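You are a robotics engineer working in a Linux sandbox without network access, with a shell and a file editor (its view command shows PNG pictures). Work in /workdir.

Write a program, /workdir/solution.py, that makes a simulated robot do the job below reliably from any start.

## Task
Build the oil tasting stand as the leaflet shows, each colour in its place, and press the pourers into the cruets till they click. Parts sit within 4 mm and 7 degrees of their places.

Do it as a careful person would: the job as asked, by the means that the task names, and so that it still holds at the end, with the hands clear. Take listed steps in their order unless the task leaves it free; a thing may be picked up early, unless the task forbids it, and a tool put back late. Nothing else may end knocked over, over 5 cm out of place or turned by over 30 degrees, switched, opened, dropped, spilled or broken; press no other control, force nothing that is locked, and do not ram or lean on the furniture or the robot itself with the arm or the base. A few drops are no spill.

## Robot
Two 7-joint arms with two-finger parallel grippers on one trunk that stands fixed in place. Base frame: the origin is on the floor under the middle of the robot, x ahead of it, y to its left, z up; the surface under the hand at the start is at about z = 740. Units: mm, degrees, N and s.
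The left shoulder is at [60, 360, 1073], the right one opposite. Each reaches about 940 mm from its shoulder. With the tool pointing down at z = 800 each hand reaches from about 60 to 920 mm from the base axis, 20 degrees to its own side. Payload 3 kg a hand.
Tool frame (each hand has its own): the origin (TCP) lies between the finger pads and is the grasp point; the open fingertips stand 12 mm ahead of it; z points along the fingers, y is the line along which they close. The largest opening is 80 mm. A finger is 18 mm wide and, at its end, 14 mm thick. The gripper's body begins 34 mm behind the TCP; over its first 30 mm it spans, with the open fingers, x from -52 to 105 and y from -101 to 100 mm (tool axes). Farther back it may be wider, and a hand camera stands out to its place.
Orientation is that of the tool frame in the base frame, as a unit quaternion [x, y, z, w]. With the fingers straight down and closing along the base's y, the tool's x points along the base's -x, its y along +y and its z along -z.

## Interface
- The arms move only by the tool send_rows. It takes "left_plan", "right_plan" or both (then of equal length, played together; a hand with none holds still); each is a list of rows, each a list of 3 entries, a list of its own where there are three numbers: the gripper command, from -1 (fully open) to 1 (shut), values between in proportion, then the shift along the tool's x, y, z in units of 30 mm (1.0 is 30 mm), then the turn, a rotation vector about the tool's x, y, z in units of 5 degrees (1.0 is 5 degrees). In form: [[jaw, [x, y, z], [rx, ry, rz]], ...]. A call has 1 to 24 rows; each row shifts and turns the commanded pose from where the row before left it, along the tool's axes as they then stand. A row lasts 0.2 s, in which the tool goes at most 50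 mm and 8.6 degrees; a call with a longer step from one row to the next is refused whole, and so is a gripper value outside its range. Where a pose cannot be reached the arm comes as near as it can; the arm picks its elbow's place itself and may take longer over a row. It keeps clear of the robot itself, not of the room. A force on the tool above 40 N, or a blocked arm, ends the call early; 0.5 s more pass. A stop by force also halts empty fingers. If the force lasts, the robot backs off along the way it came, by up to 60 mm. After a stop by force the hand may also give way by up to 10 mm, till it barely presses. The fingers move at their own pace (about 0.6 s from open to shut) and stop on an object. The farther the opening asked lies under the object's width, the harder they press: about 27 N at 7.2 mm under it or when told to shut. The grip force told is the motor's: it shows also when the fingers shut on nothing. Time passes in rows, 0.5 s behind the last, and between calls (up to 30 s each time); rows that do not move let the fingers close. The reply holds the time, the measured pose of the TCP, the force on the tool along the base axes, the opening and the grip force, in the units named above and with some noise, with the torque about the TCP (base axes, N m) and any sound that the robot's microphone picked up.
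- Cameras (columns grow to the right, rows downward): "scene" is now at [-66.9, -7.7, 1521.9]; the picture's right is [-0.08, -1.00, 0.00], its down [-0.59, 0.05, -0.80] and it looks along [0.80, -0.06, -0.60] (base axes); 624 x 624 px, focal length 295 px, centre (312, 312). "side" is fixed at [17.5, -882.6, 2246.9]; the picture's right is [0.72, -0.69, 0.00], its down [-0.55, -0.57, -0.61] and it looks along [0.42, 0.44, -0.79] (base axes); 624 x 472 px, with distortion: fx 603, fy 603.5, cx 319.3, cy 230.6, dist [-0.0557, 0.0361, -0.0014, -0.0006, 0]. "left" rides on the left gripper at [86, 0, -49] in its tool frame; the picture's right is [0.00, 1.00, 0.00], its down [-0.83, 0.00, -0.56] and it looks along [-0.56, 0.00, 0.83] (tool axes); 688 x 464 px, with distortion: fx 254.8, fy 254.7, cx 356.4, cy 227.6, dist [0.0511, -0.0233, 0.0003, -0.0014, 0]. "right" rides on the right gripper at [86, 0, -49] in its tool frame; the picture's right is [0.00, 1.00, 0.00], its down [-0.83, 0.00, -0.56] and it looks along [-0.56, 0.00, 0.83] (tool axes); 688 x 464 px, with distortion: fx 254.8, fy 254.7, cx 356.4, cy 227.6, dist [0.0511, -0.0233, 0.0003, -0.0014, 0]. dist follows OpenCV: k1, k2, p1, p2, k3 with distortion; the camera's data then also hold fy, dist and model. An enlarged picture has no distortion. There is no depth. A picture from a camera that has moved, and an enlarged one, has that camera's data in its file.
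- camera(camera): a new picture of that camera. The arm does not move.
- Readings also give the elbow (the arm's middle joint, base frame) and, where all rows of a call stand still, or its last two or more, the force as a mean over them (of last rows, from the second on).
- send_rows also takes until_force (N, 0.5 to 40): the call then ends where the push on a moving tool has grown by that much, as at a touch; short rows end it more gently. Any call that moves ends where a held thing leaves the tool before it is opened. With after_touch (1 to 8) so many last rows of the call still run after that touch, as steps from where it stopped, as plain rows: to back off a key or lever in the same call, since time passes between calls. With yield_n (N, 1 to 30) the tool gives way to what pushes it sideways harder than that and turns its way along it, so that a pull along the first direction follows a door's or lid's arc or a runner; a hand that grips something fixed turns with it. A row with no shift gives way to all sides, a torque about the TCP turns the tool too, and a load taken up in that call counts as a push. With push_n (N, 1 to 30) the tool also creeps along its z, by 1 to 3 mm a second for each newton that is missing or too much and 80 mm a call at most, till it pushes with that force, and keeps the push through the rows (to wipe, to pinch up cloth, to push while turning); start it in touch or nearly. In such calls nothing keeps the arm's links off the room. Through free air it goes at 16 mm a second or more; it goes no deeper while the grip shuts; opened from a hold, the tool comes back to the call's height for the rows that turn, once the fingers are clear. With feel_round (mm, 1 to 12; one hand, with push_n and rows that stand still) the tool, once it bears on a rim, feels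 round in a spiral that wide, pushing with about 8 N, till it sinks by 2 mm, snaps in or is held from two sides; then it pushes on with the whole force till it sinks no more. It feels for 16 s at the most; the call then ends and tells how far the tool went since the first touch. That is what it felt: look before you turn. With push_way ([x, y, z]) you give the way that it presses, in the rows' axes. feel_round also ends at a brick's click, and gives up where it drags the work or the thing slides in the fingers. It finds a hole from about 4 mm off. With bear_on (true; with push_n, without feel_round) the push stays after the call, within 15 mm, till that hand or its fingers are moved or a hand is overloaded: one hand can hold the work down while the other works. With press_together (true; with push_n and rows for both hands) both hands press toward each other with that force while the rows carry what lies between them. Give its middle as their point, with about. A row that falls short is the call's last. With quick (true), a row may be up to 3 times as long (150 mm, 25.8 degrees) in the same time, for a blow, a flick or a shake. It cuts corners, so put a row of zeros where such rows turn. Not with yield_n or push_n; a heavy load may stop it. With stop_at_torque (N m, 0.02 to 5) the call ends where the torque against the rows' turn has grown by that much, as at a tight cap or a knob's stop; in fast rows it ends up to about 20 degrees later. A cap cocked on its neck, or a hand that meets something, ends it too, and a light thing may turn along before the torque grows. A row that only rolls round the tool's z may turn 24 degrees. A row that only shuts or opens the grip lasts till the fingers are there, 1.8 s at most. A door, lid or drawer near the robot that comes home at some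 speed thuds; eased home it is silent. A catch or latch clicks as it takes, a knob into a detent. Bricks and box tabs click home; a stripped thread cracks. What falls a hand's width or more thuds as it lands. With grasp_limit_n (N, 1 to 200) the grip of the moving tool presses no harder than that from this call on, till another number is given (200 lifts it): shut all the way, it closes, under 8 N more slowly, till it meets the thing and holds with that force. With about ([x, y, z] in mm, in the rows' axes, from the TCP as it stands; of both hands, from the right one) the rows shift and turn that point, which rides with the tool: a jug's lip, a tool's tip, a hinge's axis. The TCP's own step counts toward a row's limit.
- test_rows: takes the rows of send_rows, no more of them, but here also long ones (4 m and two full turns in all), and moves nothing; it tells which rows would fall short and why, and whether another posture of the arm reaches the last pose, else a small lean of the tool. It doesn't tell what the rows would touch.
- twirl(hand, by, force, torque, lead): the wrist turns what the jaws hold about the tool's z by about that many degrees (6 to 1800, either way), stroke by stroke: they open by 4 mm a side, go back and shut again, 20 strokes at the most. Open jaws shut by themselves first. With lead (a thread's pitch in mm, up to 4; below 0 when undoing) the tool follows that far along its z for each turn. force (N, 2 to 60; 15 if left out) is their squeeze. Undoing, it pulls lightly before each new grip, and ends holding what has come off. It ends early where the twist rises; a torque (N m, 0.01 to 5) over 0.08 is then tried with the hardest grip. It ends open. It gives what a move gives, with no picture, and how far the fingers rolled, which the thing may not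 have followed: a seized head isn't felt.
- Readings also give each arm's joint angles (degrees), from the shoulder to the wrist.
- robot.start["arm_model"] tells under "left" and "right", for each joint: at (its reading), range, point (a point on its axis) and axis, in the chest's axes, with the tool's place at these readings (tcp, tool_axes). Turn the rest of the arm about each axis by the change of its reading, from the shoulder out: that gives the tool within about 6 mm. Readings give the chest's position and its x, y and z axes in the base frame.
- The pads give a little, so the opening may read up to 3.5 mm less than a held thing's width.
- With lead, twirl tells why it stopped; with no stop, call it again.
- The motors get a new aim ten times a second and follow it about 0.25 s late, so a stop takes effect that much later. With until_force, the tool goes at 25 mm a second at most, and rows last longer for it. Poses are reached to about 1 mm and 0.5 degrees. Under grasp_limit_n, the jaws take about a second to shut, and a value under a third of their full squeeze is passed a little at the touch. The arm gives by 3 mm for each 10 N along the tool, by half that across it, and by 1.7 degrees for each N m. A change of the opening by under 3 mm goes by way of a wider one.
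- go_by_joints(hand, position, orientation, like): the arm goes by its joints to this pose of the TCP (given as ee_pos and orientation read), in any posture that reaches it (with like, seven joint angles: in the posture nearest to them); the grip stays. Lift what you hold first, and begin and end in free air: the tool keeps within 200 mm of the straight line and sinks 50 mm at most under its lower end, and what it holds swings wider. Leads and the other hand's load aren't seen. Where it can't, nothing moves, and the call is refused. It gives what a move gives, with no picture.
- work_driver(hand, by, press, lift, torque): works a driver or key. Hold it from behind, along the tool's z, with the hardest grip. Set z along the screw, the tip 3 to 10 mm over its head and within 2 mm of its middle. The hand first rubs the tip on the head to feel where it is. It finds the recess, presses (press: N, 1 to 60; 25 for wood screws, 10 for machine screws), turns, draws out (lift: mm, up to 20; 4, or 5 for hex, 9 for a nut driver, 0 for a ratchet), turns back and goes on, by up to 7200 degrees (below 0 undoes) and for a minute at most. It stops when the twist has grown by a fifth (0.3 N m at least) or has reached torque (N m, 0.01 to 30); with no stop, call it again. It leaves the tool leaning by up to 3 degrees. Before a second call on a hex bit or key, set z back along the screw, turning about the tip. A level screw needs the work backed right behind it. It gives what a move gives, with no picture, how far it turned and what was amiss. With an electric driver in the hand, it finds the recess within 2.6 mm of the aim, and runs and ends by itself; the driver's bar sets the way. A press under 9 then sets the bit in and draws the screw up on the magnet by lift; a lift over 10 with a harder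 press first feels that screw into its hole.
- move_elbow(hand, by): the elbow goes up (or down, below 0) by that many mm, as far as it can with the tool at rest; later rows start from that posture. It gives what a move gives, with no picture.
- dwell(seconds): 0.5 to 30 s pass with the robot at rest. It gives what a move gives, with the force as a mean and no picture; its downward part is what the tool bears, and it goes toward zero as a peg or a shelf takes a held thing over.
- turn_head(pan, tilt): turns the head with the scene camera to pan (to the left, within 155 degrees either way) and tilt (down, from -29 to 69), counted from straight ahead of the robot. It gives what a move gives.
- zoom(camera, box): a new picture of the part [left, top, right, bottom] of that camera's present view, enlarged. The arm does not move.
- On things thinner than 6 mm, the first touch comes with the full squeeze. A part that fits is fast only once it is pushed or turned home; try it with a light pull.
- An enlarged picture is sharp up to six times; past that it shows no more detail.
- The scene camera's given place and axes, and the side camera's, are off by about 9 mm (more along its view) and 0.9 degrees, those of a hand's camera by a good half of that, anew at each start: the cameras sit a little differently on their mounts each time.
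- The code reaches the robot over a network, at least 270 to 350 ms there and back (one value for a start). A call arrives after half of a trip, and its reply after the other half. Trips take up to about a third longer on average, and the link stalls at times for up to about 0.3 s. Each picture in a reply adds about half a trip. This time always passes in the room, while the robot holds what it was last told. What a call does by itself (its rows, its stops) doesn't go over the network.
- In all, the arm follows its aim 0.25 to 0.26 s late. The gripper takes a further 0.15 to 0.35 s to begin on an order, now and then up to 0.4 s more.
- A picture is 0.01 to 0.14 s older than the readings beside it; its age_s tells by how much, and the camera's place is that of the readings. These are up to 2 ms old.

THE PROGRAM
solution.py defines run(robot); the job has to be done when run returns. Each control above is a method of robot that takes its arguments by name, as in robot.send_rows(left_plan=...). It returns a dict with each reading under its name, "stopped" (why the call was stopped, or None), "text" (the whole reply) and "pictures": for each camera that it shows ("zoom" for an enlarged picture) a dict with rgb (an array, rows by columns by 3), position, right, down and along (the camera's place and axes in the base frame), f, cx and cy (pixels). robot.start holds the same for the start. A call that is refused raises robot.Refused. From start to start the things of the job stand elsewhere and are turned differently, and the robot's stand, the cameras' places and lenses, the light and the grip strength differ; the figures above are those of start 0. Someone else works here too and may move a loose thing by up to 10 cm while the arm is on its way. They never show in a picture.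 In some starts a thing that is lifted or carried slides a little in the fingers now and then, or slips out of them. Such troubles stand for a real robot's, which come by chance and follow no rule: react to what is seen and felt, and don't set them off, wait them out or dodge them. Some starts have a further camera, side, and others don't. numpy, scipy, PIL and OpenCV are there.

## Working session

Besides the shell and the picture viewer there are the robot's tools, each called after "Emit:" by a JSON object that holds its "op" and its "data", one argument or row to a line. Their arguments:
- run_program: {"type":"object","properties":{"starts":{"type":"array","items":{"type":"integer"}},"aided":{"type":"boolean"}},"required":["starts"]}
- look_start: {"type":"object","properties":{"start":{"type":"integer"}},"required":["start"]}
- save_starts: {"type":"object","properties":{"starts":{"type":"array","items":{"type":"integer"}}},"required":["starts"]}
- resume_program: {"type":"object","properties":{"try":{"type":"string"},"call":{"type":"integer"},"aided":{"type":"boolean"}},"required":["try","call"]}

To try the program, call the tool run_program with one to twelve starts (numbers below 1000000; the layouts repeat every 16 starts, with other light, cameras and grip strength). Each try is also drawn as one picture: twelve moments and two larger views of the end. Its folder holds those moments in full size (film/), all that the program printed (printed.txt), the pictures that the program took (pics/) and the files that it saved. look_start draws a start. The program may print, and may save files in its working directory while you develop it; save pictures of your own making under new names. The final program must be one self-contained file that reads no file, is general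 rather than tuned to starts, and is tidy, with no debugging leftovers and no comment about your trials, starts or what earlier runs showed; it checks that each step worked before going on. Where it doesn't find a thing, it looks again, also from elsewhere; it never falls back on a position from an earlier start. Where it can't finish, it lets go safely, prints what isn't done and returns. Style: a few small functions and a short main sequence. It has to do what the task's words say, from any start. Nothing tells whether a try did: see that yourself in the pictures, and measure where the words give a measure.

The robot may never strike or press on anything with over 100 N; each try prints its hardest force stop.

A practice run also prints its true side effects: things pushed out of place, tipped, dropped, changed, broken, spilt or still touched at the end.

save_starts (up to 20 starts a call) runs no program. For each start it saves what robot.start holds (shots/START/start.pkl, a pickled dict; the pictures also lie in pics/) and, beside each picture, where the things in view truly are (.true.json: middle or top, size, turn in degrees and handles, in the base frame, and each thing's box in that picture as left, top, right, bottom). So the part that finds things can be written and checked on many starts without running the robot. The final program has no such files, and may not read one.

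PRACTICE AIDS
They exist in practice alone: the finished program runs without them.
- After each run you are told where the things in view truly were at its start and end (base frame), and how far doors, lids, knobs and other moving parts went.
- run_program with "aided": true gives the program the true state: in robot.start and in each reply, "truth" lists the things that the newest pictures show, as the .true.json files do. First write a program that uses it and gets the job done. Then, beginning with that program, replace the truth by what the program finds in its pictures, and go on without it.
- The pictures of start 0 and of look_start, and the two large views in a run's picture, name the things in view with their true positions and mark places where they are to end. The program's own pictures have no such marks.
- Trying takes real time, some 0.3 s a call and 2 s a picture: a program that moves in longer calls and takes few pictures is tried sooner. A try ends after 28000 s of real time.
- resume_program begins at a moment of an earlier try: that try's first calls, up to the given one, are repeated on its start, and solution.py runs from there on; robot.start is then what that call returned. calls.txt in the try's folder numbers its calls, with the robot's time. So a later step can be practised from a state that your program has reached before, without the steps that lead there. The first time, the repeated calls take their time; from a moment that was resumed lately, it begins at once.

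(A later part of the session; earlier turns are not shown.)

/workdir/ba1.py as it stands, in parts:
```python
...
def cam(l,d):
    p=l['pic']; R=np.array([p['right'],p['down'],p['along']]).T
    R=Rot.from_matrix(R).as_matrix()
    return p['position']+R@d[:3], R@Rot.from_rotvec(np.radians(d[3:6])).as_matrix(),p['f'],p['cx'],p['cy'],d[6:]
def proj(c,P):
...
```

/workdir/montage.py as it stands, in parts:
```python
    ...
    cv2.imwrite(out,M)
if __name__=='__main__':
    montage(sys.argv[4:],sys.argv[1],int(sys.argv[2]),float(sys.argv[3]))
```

View /workdir/v/a.png

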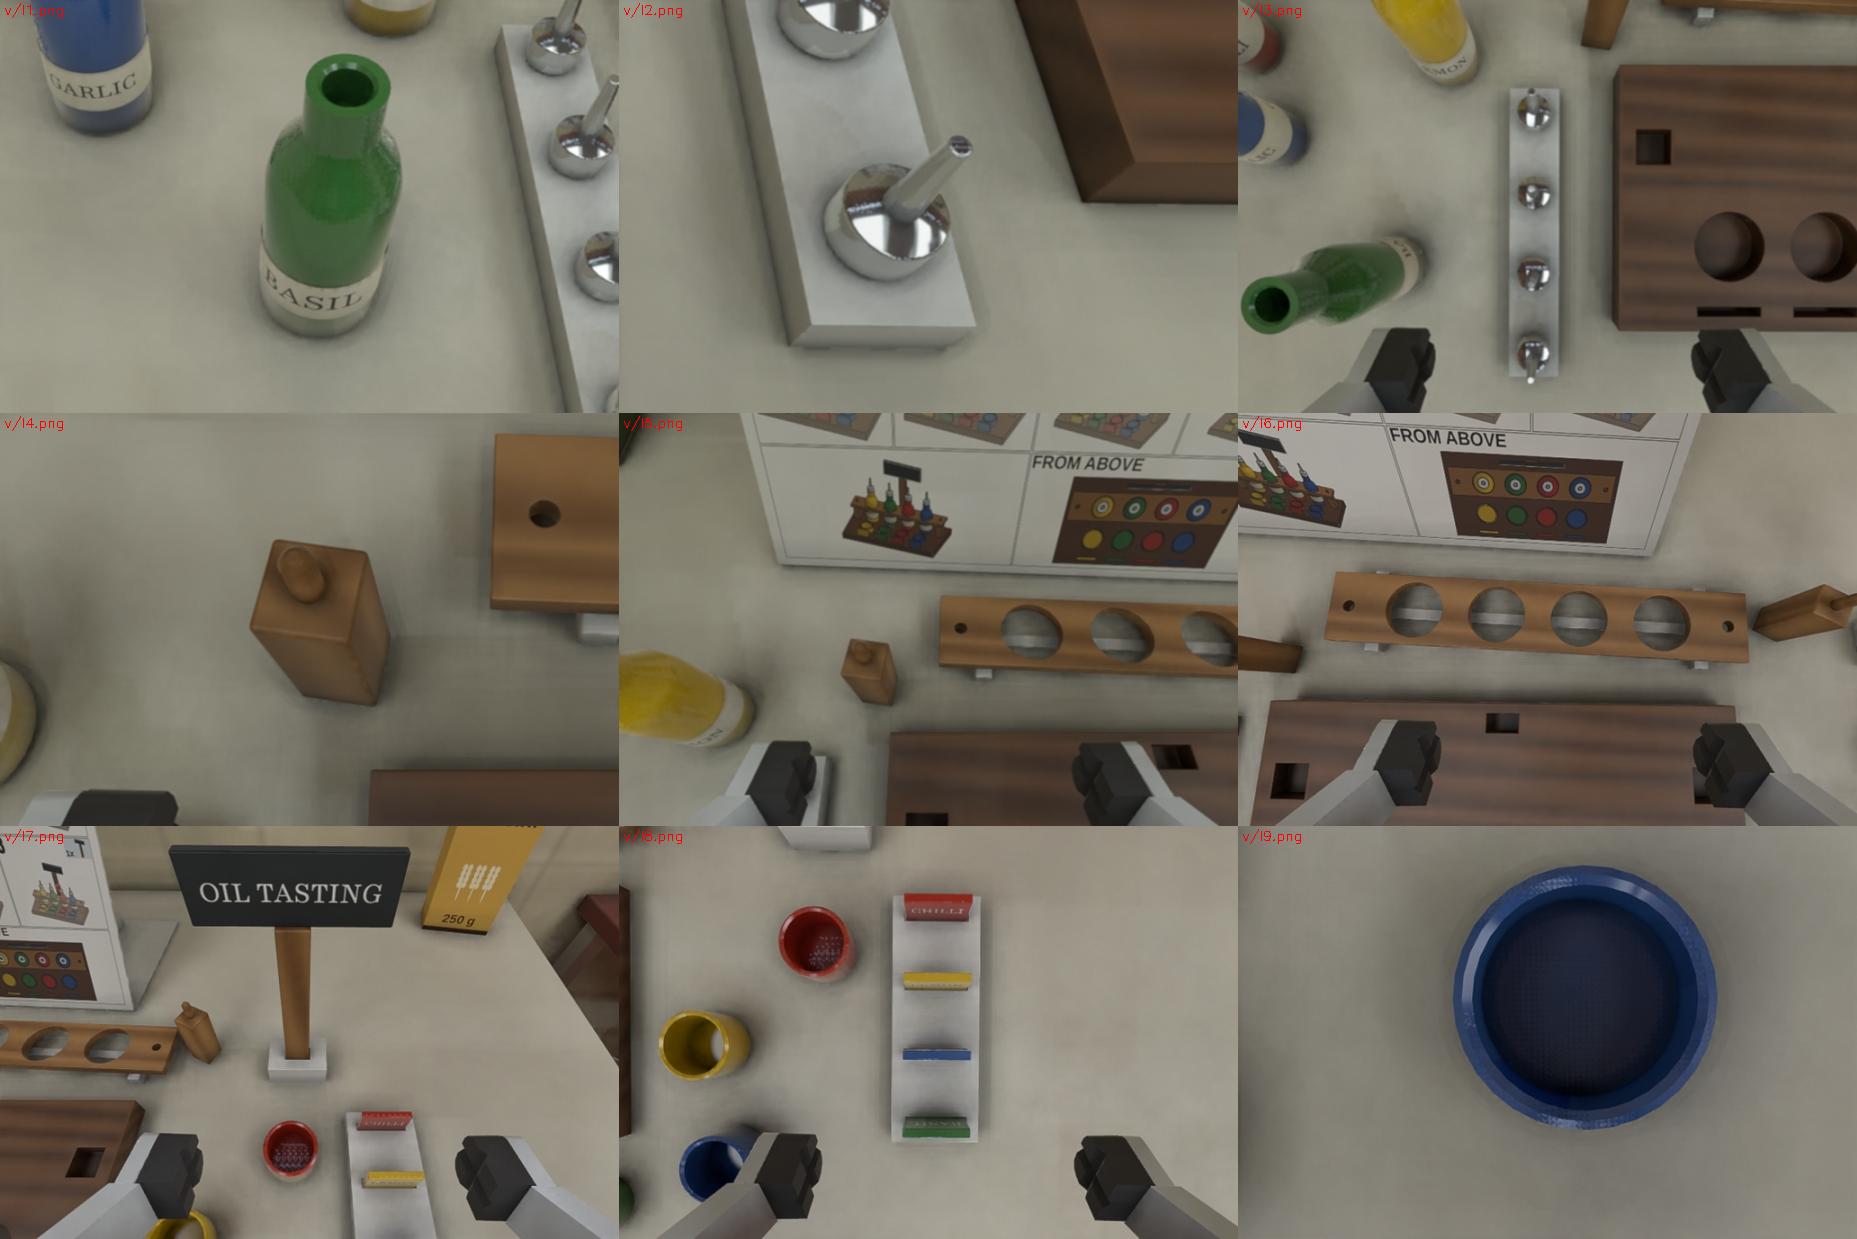

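View /workdir/v/b.png

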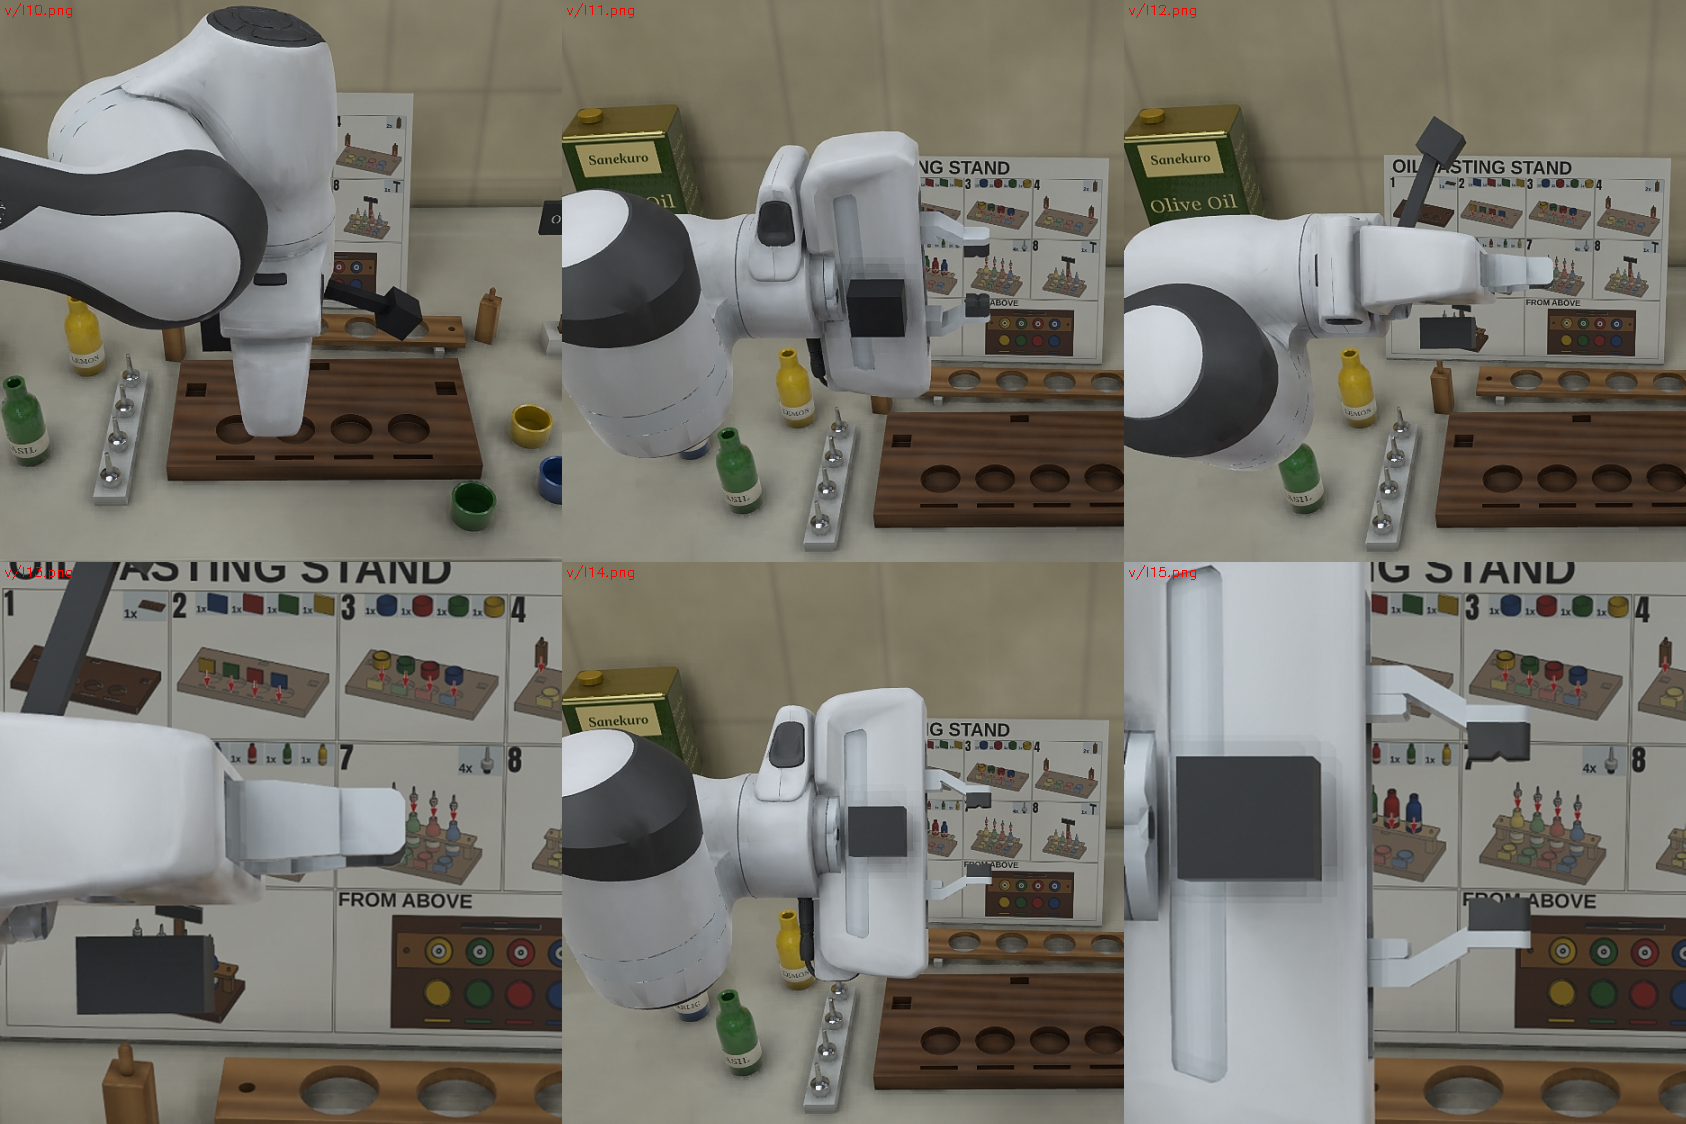

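```bash
cd /workdir; head -12 runs/004_start0/printed.txt; cat > meas.py <<'E'
import pickle,cv2,numpy as np,sys
from scipy.spatial.transform import Rotation as Rot
from scipy.optimize import least_squares
from scipy.ndimage import map_coordinates
np.set_printoptions(suppress=True,precision=2,linewidth=160)
L=pickle.load(open('runs/004_start0/log.pkl','rb'))
D={'left':np.array([-4.91,-0.82,3.94,-0.17,-0.07,-0.26]),'right':np.array([-7.42,4.7,2.42,-0.53,0.2,-0.56])}
def cam(l):
    d=D[l['cam']];p=l['pic']; R=Rot.from_matrix(np.array([p['right'],p['down'],p['along']]).T).as_matrix()
    return p['position']+R@d[:3], R@Rot.from_rotvec(np.radians(d[3:])).as_matrix(),p['f'],p['cx']-.5,p['cy']-.5
def proj(c,P):
    q=(np.asarray(P,float)-c[0])@c[1]; return np.stack([c[3]+c[2]*q[...,0]/q[...,2],c[4]+c[2]*q[...,1]/q[...,2]],-1)
def rect(l,O,U,V,a,b,sc,grid=10):
    u,v=np.meshgrid(np.arange(-a,a,1/sc),np.arange(b,-b,-1/sc))
    p=proj(cam(l),np.array(O)+u[...,None]*U+v[...,None]*V).astype(np.float32)
    im=cv2.remap(l['pic']['rgb'][:,:,::-1],p[...,0],p[...,1],cv2.INTER_CUBIC)
    im=np.clip(im*1.4,0,255).astype(np.uint8); o=im.copy()
    for t in np.arange(-(a//grid)*grid,a,grid):
        x=int((t+a)*sc); cv2.line(o,(x,0),(x,9999),(255,0,255),1); cv2.putText(im,'%d'%t,(x+1,12),0,.38,(0,0,255)); cv2.putText(o,'%d'%t,(x+1,12),0,.38,(0,0,255))
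    for t in np.arange(-(b//grid)*grid,b,grid):
        y=int((b-t)*sc); cv2.line(o,(0,y),(9999,y),(255,0,255),1); cv2.putText(im,'%d'%t,(1,y-1),0,.38,(0,0,255)); cv2.putText(o,'%d'%t,(1,y-1),0,.38,(0,0,255))
    return cv2.addWeighted(im,.7,o,.3,0)
X,Y,Z=np.eye(3)
def tile(ims,out,cols):
    h=max(i.shape[0] for i in ims); w=max(i.shape[1] for i in ims); M=np.zeros((-(-len(ims)//cols)*h,cols*w,3),np.uint8)
    for k,i in enumerate(ims): M[k//cols*h:k//cols*h+i.shape[0],k%cols*w:k%cols*w+i.shape[1]]=i
    cv2.imwrite(out,M)
def tri(obs):
    f=lambda P:np.concatenate([proj(cam(L[k]),P)-np.array(uv)/.9 for k,uv in obs])
    s=least_squares(f,[700.,0,780]); return s.x,np.abs(s.fun).max()
def onz(k,uv,z):
    c=cam(L[k]); u,v=np.array(uv)/.9; d=c[1]@[(u-c[3])/c[2],(v-c[4])/c[2],1]; return c[0]+d*(z-c[0][2])/d[2]
if __name__=='__main__':
    print('spout tip',tri([(2,(961-619,148)),(3,(1530.5-1238,380))]))
    print('rack corner',tri([(2,(811-619,326)),(3,(1509.5-1238,376))]),tri([(2,(976-619,326)),(3,(1558-1238,376))]))
    for uv in [(1509.5-1238,88),(1559-1238,88)]: print(onz(3,uv,756))
    print('leaflet', onz(5,(779-619,566-413),742),onz(6,(1652-1238,556-413),742),onz(7,(133,1008-826),742))
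    tile([rect(L[6],[883,-76,762],-Y,X,190,50,4.5),rect(L[7],[861,-385,855],-Y,Z,90,125,3.3),rect(L[3],[700,170,756],X,Y,130,35,6.5),rect(L[8],[715,-465,785],X,Y,110,50,6)],'v/a.png',1)
E
python3 meas.py
```

```text
move left [500, 400, 1050] err [-1.6  0.9 -1.3] [ 0.   -0.16  0.16] None [8.8, -17.5, -13.7, 140.5, -4.7, 56.6, -91.8] 3.1
move left [560, 400, 1050] err [ 1.7 -0.5  0.7] [ 0.15 -0.03  0.29] None [23.9, -17.9, -32.3, 152.1, -23.5, 10.2, -168.3] 6.5
move right [500, -400, 1050] err [ 0.3 -0.5 -0.7] [-0.24 -0.08 -0.32] None [11.8, -17.3, -16.4, 140.0, -5.7, 57.0, -91.0] 9.8
move right [560, -420, 1080] err [-0.5  1.1  0.5] [-0.14 -0.03  0.08] None [26.3, -22.9, -36.4, 150.1, -25.0, 16.2, -169.7] 13.1
move left [480, 290, 900] err [24.4 29.2 43.5] [  0.13 -13.67  -0.34] None [76.3, -49.0, -86.5, 163.1, -163.3, 48.5, -59.2] 16.3
move left [520, 290, 830] err [-15.8  29.7 113.2] [  0.33 -23.26  -0.33] None [76.2, -49.0, -86.7, 163.2, -163.9, 48.8, -58.9] 17.6
move left [520, 290, 830] err [-15.8  29.7 113.3] [  0.24 -23.26  -0.24] None [76.2, -49.0, -86.7, 163.2, -163.8, 48.8, -58.9] 18.6
move left [500, 175, 830] err [  4.2 143.1 113.3] [  0.24 -23.26  -0.24] None [76.4, -49.0, -86.6, 163.2, -163.6, 49.0, -58.9] 22.1
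move left [500, 175, 830] err [  4.2 141.7 112.3] [  0.24 -23.26  -0.24] None [76.8, -46.6, -85.8, 163.1, -163.7, 48.7, -56.3] 23.1
move left [600, 175, 900] err [ 0.3 -0.5 -2.2] [0.17 0.05 0.46] None [124.6, -47.3, -105.6, 136.8, -132.1, 50.3, -68.8] 26.7
move left [660, 175, 900] err [ 0.  -0.1  0.4] [-0.22 -0.03 -0.07] None [130.5, -52.0, -109.4, 122.0, -104.4, 44.9, -95.5] 28.1
move left [660, 175, 900] err [ 1.1  0.8 -0.3] [-0.11  0.19 -0.03] None [130.5, -52.1, -109.5, 121.9, -104.8, 44.8, -95.2] 29.2
spout tip (array([610.84, 189.91, 801.31]), np.float64(0.04693377749424599))
rack corner (array([590.06, 207.85, 754.94]), np.float64(0.8403155496049521)) (array([590.27, 172.13, 755.61]), np.float64(0.31721944248681666))
[799.18 207.99 756.  ]
[799.38 172.14 756.  ]
leaflet [963.34 241.36 742.  ] [ 945.3  -179.03  742.  ] [ 949.17 -175.3   742.  ]
```

View /workdir/v/a.png

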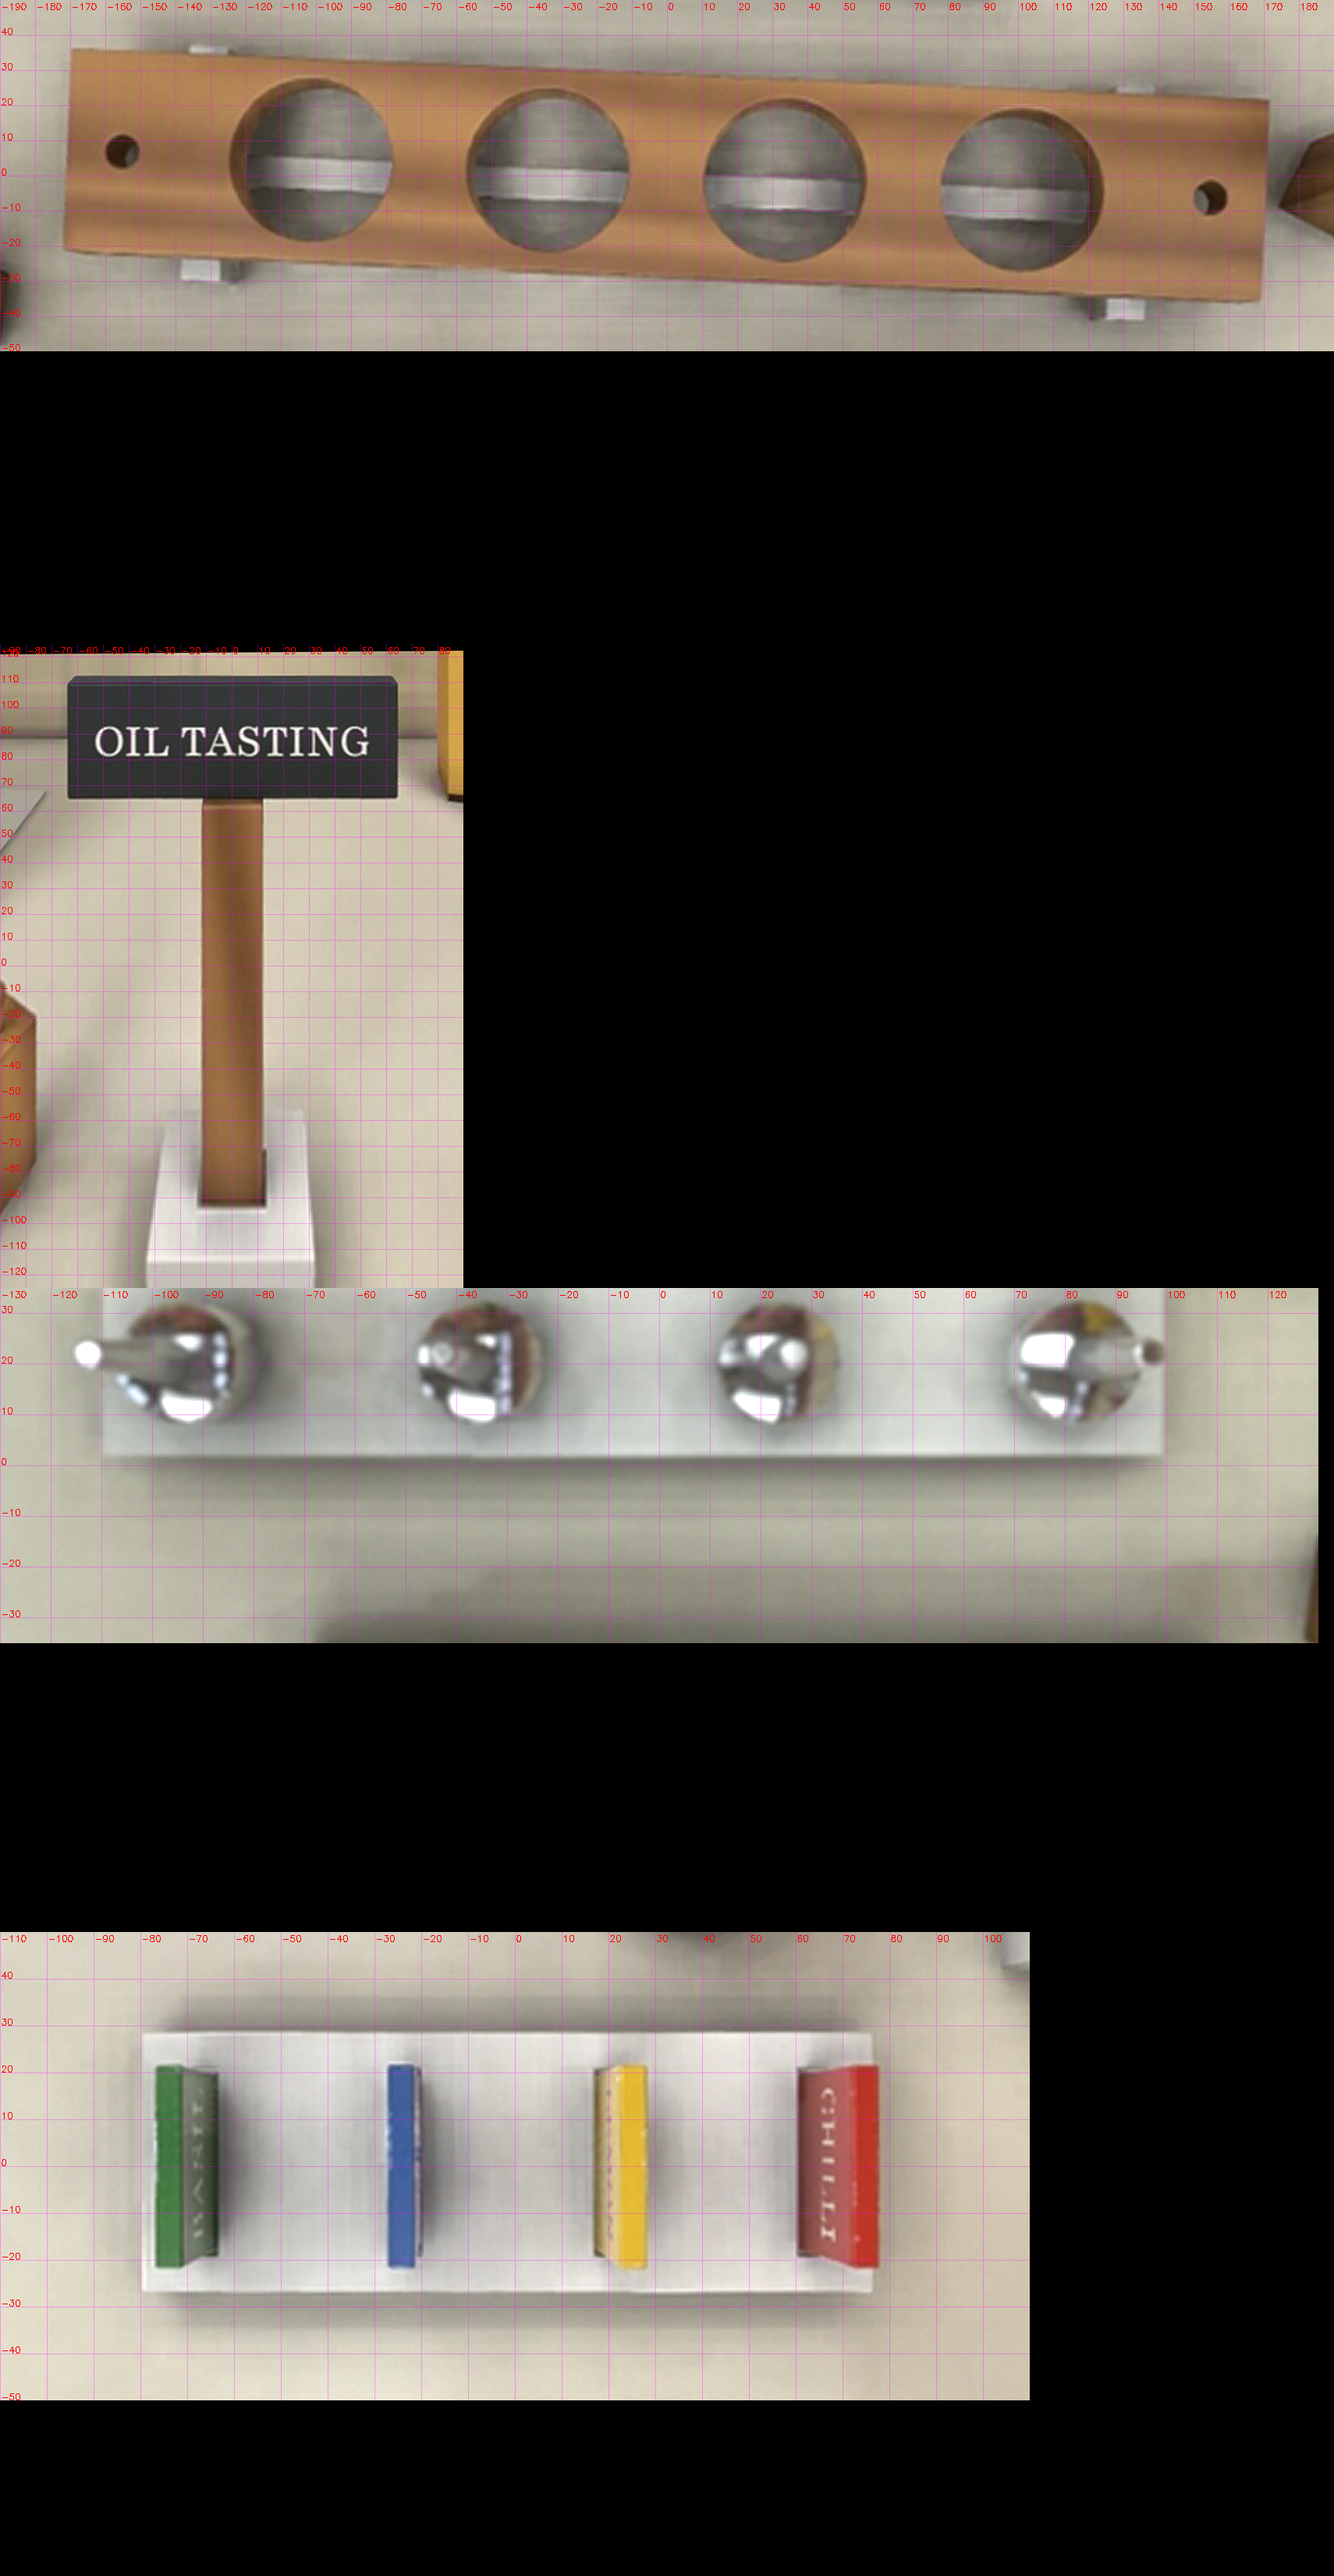

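Emit:
{"op": "save_starts", "data": {
  "starts": [16,17,18,19,1000,2001,30002,400003]
}}

```text
shots/16: start.pkl, pics/000_scene.true.json, pics/000_right.true.json, pics/000_left.true.json, pics/000_side.true.json
shots/17: start.pkl, pics/000_scene.true.json, pics/000_right.true.json, pics/000_left.true.json, pics/000_side.true.json
shots/18: start.pkl, pics/000_scene.true.json, pics/000_right.true.json, pics/000_left.true.json, pics/000_side.true.json
shots/19: start.pkl, pics/000_scene.true.json, pics/000_right.true.json, pics/000_left.true.json, pics/000_side.true.json
shots/1000: start.pkl, pics/000_scene.true.json, pics/000_right.true.json, pics/000_left.true.json, pics/000_side.true.json
shots/2001: start.pkl, pics/000_scene.true.json, pics/000_right.true.json, pics/000_left.true.json, pics/000_side.true.json
shots/30002: start.pkl, pics/000_scene.true.json, pics/000_right.true.json, pics/000_left.true.json, pics/000_side.true.json
shots/400003: start.pkl, pics/000_scene.true.json, pics/000_right.true.json, pics/000_left.true.json, pics/000_side.true.json
```

```bash
cd /workdir; python3 - <<'E'
import json,glob,pickle,numpy as np
np.set_printoptions(suppress=True,precision=1,linewidth=200)
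for s in list(range(20))+[1000,2001,30002,400003]:
    d=pickle.load(open(f'shots/{s}/start.pkl','rb')); P=d['pictures']
    T={t['name']:t for t in json.load(open(f'shots/{s}/pics/000_scene.true.json'))['things']}
    print(s,list(P), P['scene']['position'],P['scene']['f'],P['scene']['rgb'].shape[:2],P['left']['f'],P['left']['rgb'].shape[:2],d['head pan, tilt'],d['left_ee_pos'],d['right_ee_pos'],d['chest position'],T['tasting sign']['centre'],T['cruet rail']['centre'])
E
cat > dims.py <<'E'
from meas import *
def turned(prof,n=72):
    a=np.arange(n)*2*np.pi/n
    return np.concatenate([np.c_[r*np.cos(a),r*np.sin(a),np.full(n,z)] for r,z in prof])
def box(a,b,z0,z1): return np.array([(x*a/2,y*b/2,z) for x in(1,-1) for y in(1,-1) for z in(z0,z1)])
def draw(k,solids,T,rings=(),sc=1.5,crop=None):
    c=cam(L[k]); im=np.clip(L[k]['pic']['rgb'][:,:,::-1]*1.4,0,255).astype(np.uint8); im=cv2.resize(im,None,fx=sc,fy=sc,interpolation=cv2.INTER_CUBIC)
    R=Rot.from_euler('z',T[3],degrees=True)
    for V in solids:
        uv=((proj(c,R.apply(V)+T[:3])+.5)*sc-.5).astype(np.float32); cv2.polylines(im,[(cv2.convexHull(uv)*16).astype(np.int32)],True,(255,0,255),1,cv2.LINE_AA,4)
    for V in rings:
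        uv=((proj(c,R.apply(V)+T[:3])+.5)*sc-.5); cv2.polylines(im,[(uv*16).astype(np.int32)],True,(0,255,255),1,cv2.LINE_AA,4)
    if crop: im=im[int(crop[1]*sc):int(crop[3]*sc),int(crop[0]*sc):int(crop[2]*sc)]
    return im
cr=[turned([(21,0),(22,1),(22,78),(20.5,84),(12.5,96)]),turned([(12.5,96),(12.5,115)])]
po=[turned([(12,0),(12,10),(4,14)]),turned([(4,14),(2.3,46)])]
ps=[box(24,24,0,67),turned([(4,67),(4,82),(2.8,84),(1,85)])]
tile([draw(1,cr,[668,295,740,0],[turned([(7.5,115)])],crop=(250,30,480,400)),draw(3,cr,[668,295,740,0],[turned([(7.5,115)])],sc=2.6,crop=(0,240,220,390)),draw(2,po,[610,190,755,0],crop=(200,120,430,330),sc=2.2),
draw(4,ps,[848,141,740,-98],crop=(250,110,480,350),sc=2.2),draw(0,cr,[766,386,740,0],sc=.8),draw(9,[turned([(24,0),(24,29),(23,30)])],[609,-314,740,0],[turned([(20.5,30)])],crop=(220,20,560,360))],'v/a.png',3)
E
python3 dims.py
```

```text
0 ['scene', 'right', 'left', 'side'] [ -66.9   -7.7 1521.9] 295.0 (624, 624) 254.8 (464, 688) [-4.5, 36.6] [573.4, 198.2, 1053.5] [496.9, -219.2, 1013.8] [-0.2, -0.1, 1072.9] [865.0, -385.0, 855.0] [883.0, -76.0, 757.0]
1 ['scene', 'right', 'left', 'side'] [ -67.6   -3.9 1519.6] 279.0 (624, 624) 254.8 (464, 688) [-2.3, 37.9] [497.8, 182.6, 1054.9] [616.9, -288.8, 987.1] [0.1, 0.1, 1072.9] [865.0, -385.0, 855.0] [884.0, -43.0, 757.0]
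2 ['scene', 'right', 'left', 'side'] [ -64.6   -9.3 1528.2] 271.0 (624, 624) 254.8 (464, 688) [-5.4, 32.8] [650.3, 181.2, 1002.7] [514.6, -274.7, 1090.7] [0.0, 0.0, 1073.0] [865.0, -385.0, 855.0] [886.0, -80.0, 757.0]
3 ['scene', 'right', 'left', 'side'] [ -65.5  -10.9 1525.9] 265.8 (624, 624) 254.8 (464, 688) [-6.3, 34.2] [374.8, 637.9, 1004.4] [473.6, -266.8, 1068.6] [-0.0, 0.2, 1073.0] [865.0, -385.0, 855.0] [892.0, -49.0, 757.0]
4 ['scene', 'right', 'left', 'side'] [ -70.2  -13.9 1516. ] 253.2 (624, 624) 254.8 (464, 688) [-8.4, 40.1] [560.7, 254.9, 1089.6] [465.9, -255.0, 1075.5] [0.1, -0.1, 1073.0] [865.0, -385.0, 855.0] [869.0, -69.0, 757.0]
5 ['scene', 'right', 'left', 'side'] [ -65.3  -11.1 1526.6] 255.2 (624, 624) 254.8 (464, 688) [-6.4, 33.8] [504.4, 179.6, 1067.6] [569.0, -315.0, 1074.9] [-0.0, 0.1, 1073.0] [865.0, -385.0, 855.0] [867.0, -64.0, 757.0]
6 ['scene', 'right', 'left', 'side'] [ -76.5   -9.  1499. ] 311.0 (624, 624) 254.8 (464, 688) [-5.8, 49.3] [603.2, 317.6, 1046.5] [577.8, -297.4, 1085.0] [-0.1, -0.0, 1073.0] [865.0, -385.0, 855.0] [875.0, -53.0, 757.0]
7 ['scene', 'right', 'left', 'side'] [ -64.3   -2.1 1527.9] 293.0 (624, 624) 254.8 (464, 688) [-1.2, 33.0] [568.8, 219.6, 1003.5] [609.3, -244.8, 1062.9] [-0.0, -0.2, 1073.0] [865.0, -385.0, 855.0] [884.0, -73.0, 757.0]
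8 ['scene', 'right', 'left', 'side'] [ -79.6   -9.1 1499.9] 247.1 (624, 624) 254.8 (464, 688) [-6.2, 50.3] [566.0, 248.8, 1056.8] [549.8, -228.3, 986.7] [-0.1, -0.1, 1073.0] [865.0, -385.0, 855.0] [886.0, -41.0, 757.0]
9 ['scene', 'right', 'left', 'side'] [ -74.3   -1.  1506.9] 304.3 (624, 624) 254.8 (464, 688) [-0.7, 45.7] [602.5, 197.2, 1019.9] [514.7, -225.0, 1062.7] [0.0, -0.3, 1073.0] [865.0, -385.0, 855.0] [878.0, -65.0, 757.0]
10 ['scene', 'right', 'left', 'side'] [ -73.    -3.3 1509.1] 251.2 (624, 624) 254.8 (464, 688) [-2.1, 44.3] [568.7, 181.7, 1045.4] [584.3, -261.3, 1061.4] [0.1, -0.1, 1073.1] [865.0, -385.0, 855.0] [875.0, -50.0, 757.0]
11 ['scene', 'right', 'left', 'side'] [ -74.7    0.9 1506.2] 275.6 (624, 624) 254.8 (464, 688) [0.6, 46.1] [591.6, 185.5, 1073.0] [502.0, -273.2, 1008.0] [-0.0, -0.0, 1073.0] [865.0, -385.0, 855.0] [887.0, -50.0, 757.0]
12 ['scene', 'right', 'left', 'side'] [ -85.3   -3.7 1492.4] 239.4 (624, 624) 254.8 (464, 688) [-2.7, 55.6] [490.3, 247.9, 1018.1] [603.4, -254.5, 1053.2] [-0.0, 0.1, 1073.0] [865.0, -385.0, 855.0] [874.0, -40.0, 757.0]
13 ['scene', 'right', 'left', 'side'] [ -84.7    5.3 1493.2] 240.7 (624, 624) 254.8 (464, 688) [3.8, 54.9] [592.8, 225.7, 991.4] [562.3, -294.0, 1046.3] [-0.0, -0.1, 1073.2] [865.0, -385.0, 855.0] [881.0, -44.0, 757.0]
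14 ['scene', 'right', 'left', 'side'] [ -84.9   -6.4 1493. ] 275.0 (624, 624) 254.8 (464, 688) [-4.6, 55.1] [581.4, 234.4, 1039.0] [523.8, -217.8, 1035.3] [-0.0, 0.1, 1073.0] [865.0, -385.0, 855.0] [872.0, -62.0, 757.0]
15 ['scene', 'right', 'left', 'side'] [ -72.9   -4.2 1509.2] 280.2 (624, 624) 254.8 (464, 688) [-2.7, 44.2] [649.3, 204.3, 995.3] [625.2, -288.8, 1003.8] [-0.1, -0.1, 1072.9] [865.0, -385.0, 855.0] [881.0, -47.0, 757.0]
16 ['scene', 'right', 'left', 'side'] [ -72.    -3.1 1510.9] 322.2 (624, 624) 254.8 (464, 688) [-1.9, 43.2] [604.8, 177.6, 1039.4] [598.6, -229.9, 1049.7] [0.1, -0.1, 1073.1] [865.0, -385.0, 855.0] [883.0, -76.0, 757.0]
17 ['scene', 'right', 'left', 'side'] [ -63.9    3.9 1529.1] 279.0 (624, 624) 254.8 (464, 688) [2.3, 32.3] [541.8, 215.1, 1045.7] [623.7, -231.6, 1016.8] [0.1, -0.1, 1073.1] [865.0, -385.0, 855.0] [884.0, -43.0, 757.0]
18 ['scene', 'right', 'left', 'side'] [ -86.7  -15.  1492.4] 286.9 (624, 624) 254.8 (464, 688) [-11.0, 55.5] [508.0, 133.3, 1082.1] [439.4, -746.0, 1011.0] [0.1, 0.1, 1073.1] [865.0, -385.0, 855.0] [886.0, -80.0, 757.0]
19 ['scene', 'right', 'left', 'side'] [ -73.6   -9.9 1509. ] 243.9 (624, 624) 254.8 (464, 688) [-6.3, 44.3] [624.1, 265.2, 1088.4] [515.4, -194.4, 994.7] [-0.0, 0.1, 1072.9] [865.0, -385.0, 855.0] [892.0, -49.0, 757.0]
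1000 ['scene', 'right', 'left', 'side'] [ -65.6   -2.  1524.3] 311.8 (624, 624) 254.8 (464, 688) [-1.2, 35.1] [485.1, 242.1, 1014.0] [515.6, -202.2, 1032.2] [0.0, -0.1, 1073.0] [865.0, -385.0, 855.0] [886.0, -42.0, 757.0]
2001 ['scene', 'right', 'left', 'side'] [ -72.    -1.8 1510.7] 274.5 (624, 624) 254.8 (464, 688) [-1.1, 43.3] [614.5, 288.5, 1023.8] [488.7, -174.9, 1088.3] [-0.0, 0.1, 1073.0] [865.0, -385.0, 855.0] [884.0, -43.0, 757.0]
30002 ['scene', 'right', 'left', 'side'] [ -74.8  -11.3 1507.3] 263.9 (624, 624) 254.8 (464, 688) [-7.2, 45.5] [617.3, 184.4, 1015.6] [577.7, -226.9, 998.4] [0.2, 0.1, 1073.0] [865.0, -385.0, 855.0] [886.0, -80.0, 757.0]
400003 ['scene', 'right', 'left', 'side'] [ -64.5   -2.  1526.9] 289.2 (624, 624) 254.8 (464, 688) [-1.1, 33.6] [375.0, 637.7, 1011.4] [563.8, -304.3, 1081.8] [-0.1, 0.1, 1072.9] [865.0, -385.0, 855.0] [892.0, -49.0, 757.0]
```

View /workdir/v/a.png

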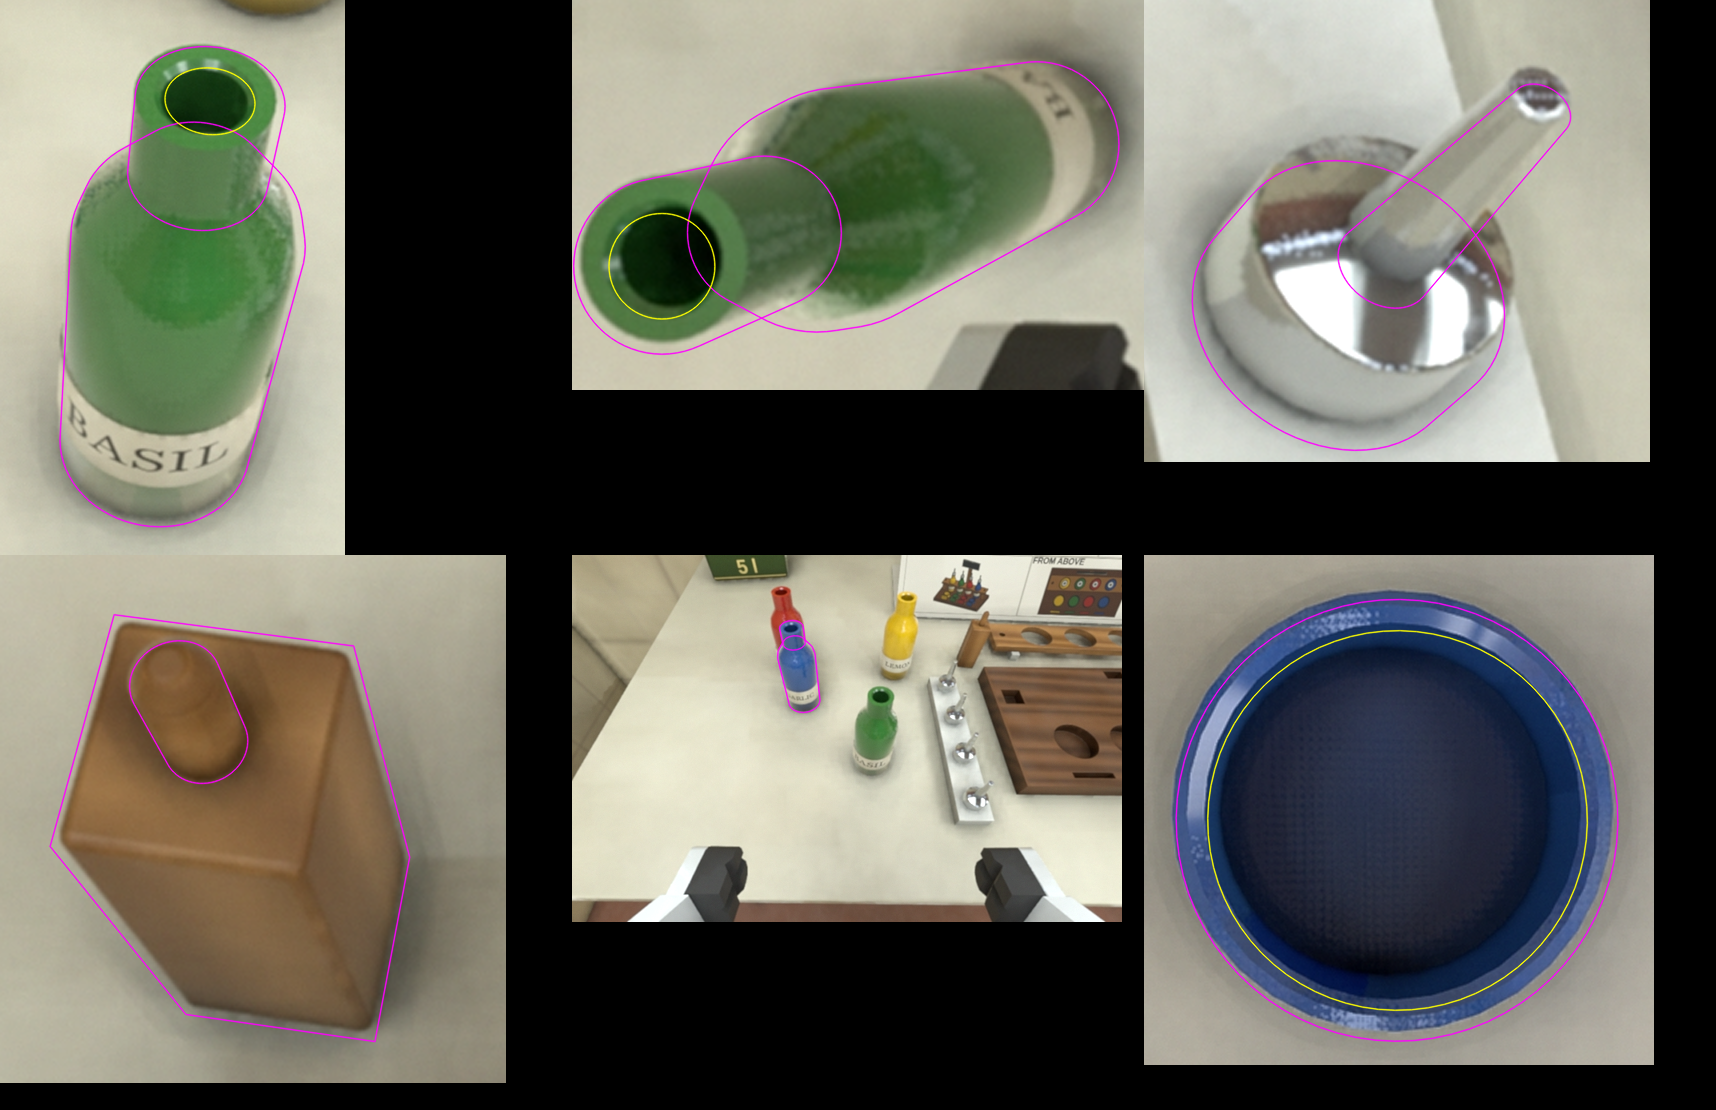

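```bash
cd /workdir; cat > explib.py <<'E'
import numpy as np, cv2, time, pickle
from scipy.spatial.transform import Rotation as Rot
np.set_printoptions(suppress=True,precision=2,linewidth=160)
DOWN=Rot.from_quat([0,1,0,0])
def ori(yaw=0,pitch=0,flip=180):
    return Rot.from_euler('z',yaw,degrees=True)*Rot.from_euler('y',-pitch,degrees=True)*DOWN*Rot.from_euler('z',flip,degrees=True)
class X:
    def __init__(s,robot): s.robot=robot; s.r=robot.start; s.LOG=[]; s.jaw={'left':-1,'right':-1}
    def P(s,h): return np.array(s.r[h+'_ee_pos'])
    def R(s,h): return Rot.from_quat(s.r[h+'_orientation'])
    def show(s,h,tag,p=None):
        r=s.r; extra={k:v for k,v in r.items() if k not in('pictures','text','truth','stopped','time_s') and not k.startswith(('left','right','chest','head'))}
        print(tag,'at',s.P(h),'err',s.P(h)-p if p is not None else '','F',r[h+'_force'],'T',r[h+'_torque'],'gap',r[h+'_finger_gap'],r[h+'_gripper_force'],r['stopped'],extra,r['time_s'])
    def move(s,h,p,R=None,gap=None,still=0,step=45,**kw):
        if gap is not None: s.jaw[h]=1-gap/40
        p=np.array(p,float);p0=s.P(h); R0=s.R(h); R=R or R0
        rv=(R0.inv()*R).as_rotvec(); d=p-p0
        n=int(max(1,np.ceil(np.linalg.norm(d)/step),np.ceil(np.degrees(np.linalg.norm(rv))/8)))
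        rows=[[s.jaw[h],((R0*Rot.from_rotvec(rv*i/n)).inv().apply(d/n)/30).tolist(),(np.degrees(rv)/n/5).tolist()] for i in range(n)]+[[s.jaw[h],[0,0,0],[0,0,0]]]*still
        for k in range(0,len(rows),24): s.r=s.robot.send_rows(**{h+'_plan':rows[k:k+24]},**kw)
        s.show(h,'move',p)
    def grip(s,h,gap,**kw):
        s.jaw[h]=1-gap/40; s.r=s.robot.send_rows(**{h+'_plan':[[s.jaw[h],[0,0,0],[0,0,0]]]},**kw); s.show(h,'grip')
    def shot(s,cam,box=None,tag=''):
        r=s.robot.zoom(camera=cam,box=box) if box else s.robot.camera(camera=cam)
        p=r['pictures']['zoom' if box else cam]
        s.LOG.append(dict(cam=cam,tag=tag,pic=p,truth=r.get('truth'),r0={k:v for k,v in s.r.items() if k!='pictures'}))
        return r
    def truth(s,name):
        for t in s.LOG[-1]['truth']:
            if name in t['name']: print('   truth',t['name'],t['centre'],t['yaw'],t['tilt'])
    def save(s): pickle.dump(s.LOG,open('log.pkl','wb'))
E
cat explib.py - > solution.py <<'E'
def run(robot):
    x=X(robot); h='right'
    x.move('left',[500,400,1050],ori(0,0,90)); x.move('left',[560,420,1050],ori(0,25))
    x.move(h,[560,-400,1000],ori(0,0,-90)); R=ori(0,34); x.move(h,[640,-465,900],R,gap=64)
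    for i in range(4): x.r=robot.dwell(seconds=.5); x.show(h,'dwell')
    for d in [.3,.3,.3,.3,-.3,-.3,-.3,-.3,1,1,-1,-1]:
        p=x.P(h); x.move(h,p+[d,0,0])
    for d in [.3,.3,.3,-.3,-.3,-.3,1,1,-1,-1]:
        p=x.P(h); x.move(h,p+[0,d,0])
    x.move(h,[640,-465,810],R,still=2); x.shot(h,[156,140,556,410],'pre'); x.move(h,[640,-465,810],R)
    x.move(h,[640,-465,780],R,step=15,still=1); x.grip(h,0); x.shot(h,[156,194,556,464],'held')
    x.move(h,[640,-465,840],R,step=20); x.shot(h,[156,194,556,464],'held'); x.truth('basil tile')
    x.move(h,[640,-16,840],R);  x.move(h,[640,-16,803],R,still=2); x.move(h,[640,-16,803],R,still=1)
    x.shot(h,[156,194,556,464],'hover'); x.truth('basil tile')
    x.move(h,[640,-16,775],R,step=4,until_force=6)
    x.shot(h,[156,194,556,464],'down'); x.truth('basil tile')
    x.r=robot.send_rows(right_plan=[[1,[0,0,0],[0,0,0]]]*3,push_n=8,feel_round=3,push_way=x.R(h).inv().apply([0,0,-1]).tolist()); x.show(h,'feel'); print(x.r['text'])
    x.grip(h,56); x.move(h,x.P(h)+[0,0,60],step=20)
    x.shot(h,[156,140,556,410],'after'); x.truth('basil tile')
    x.save()
E
```

```text
(no output)
```

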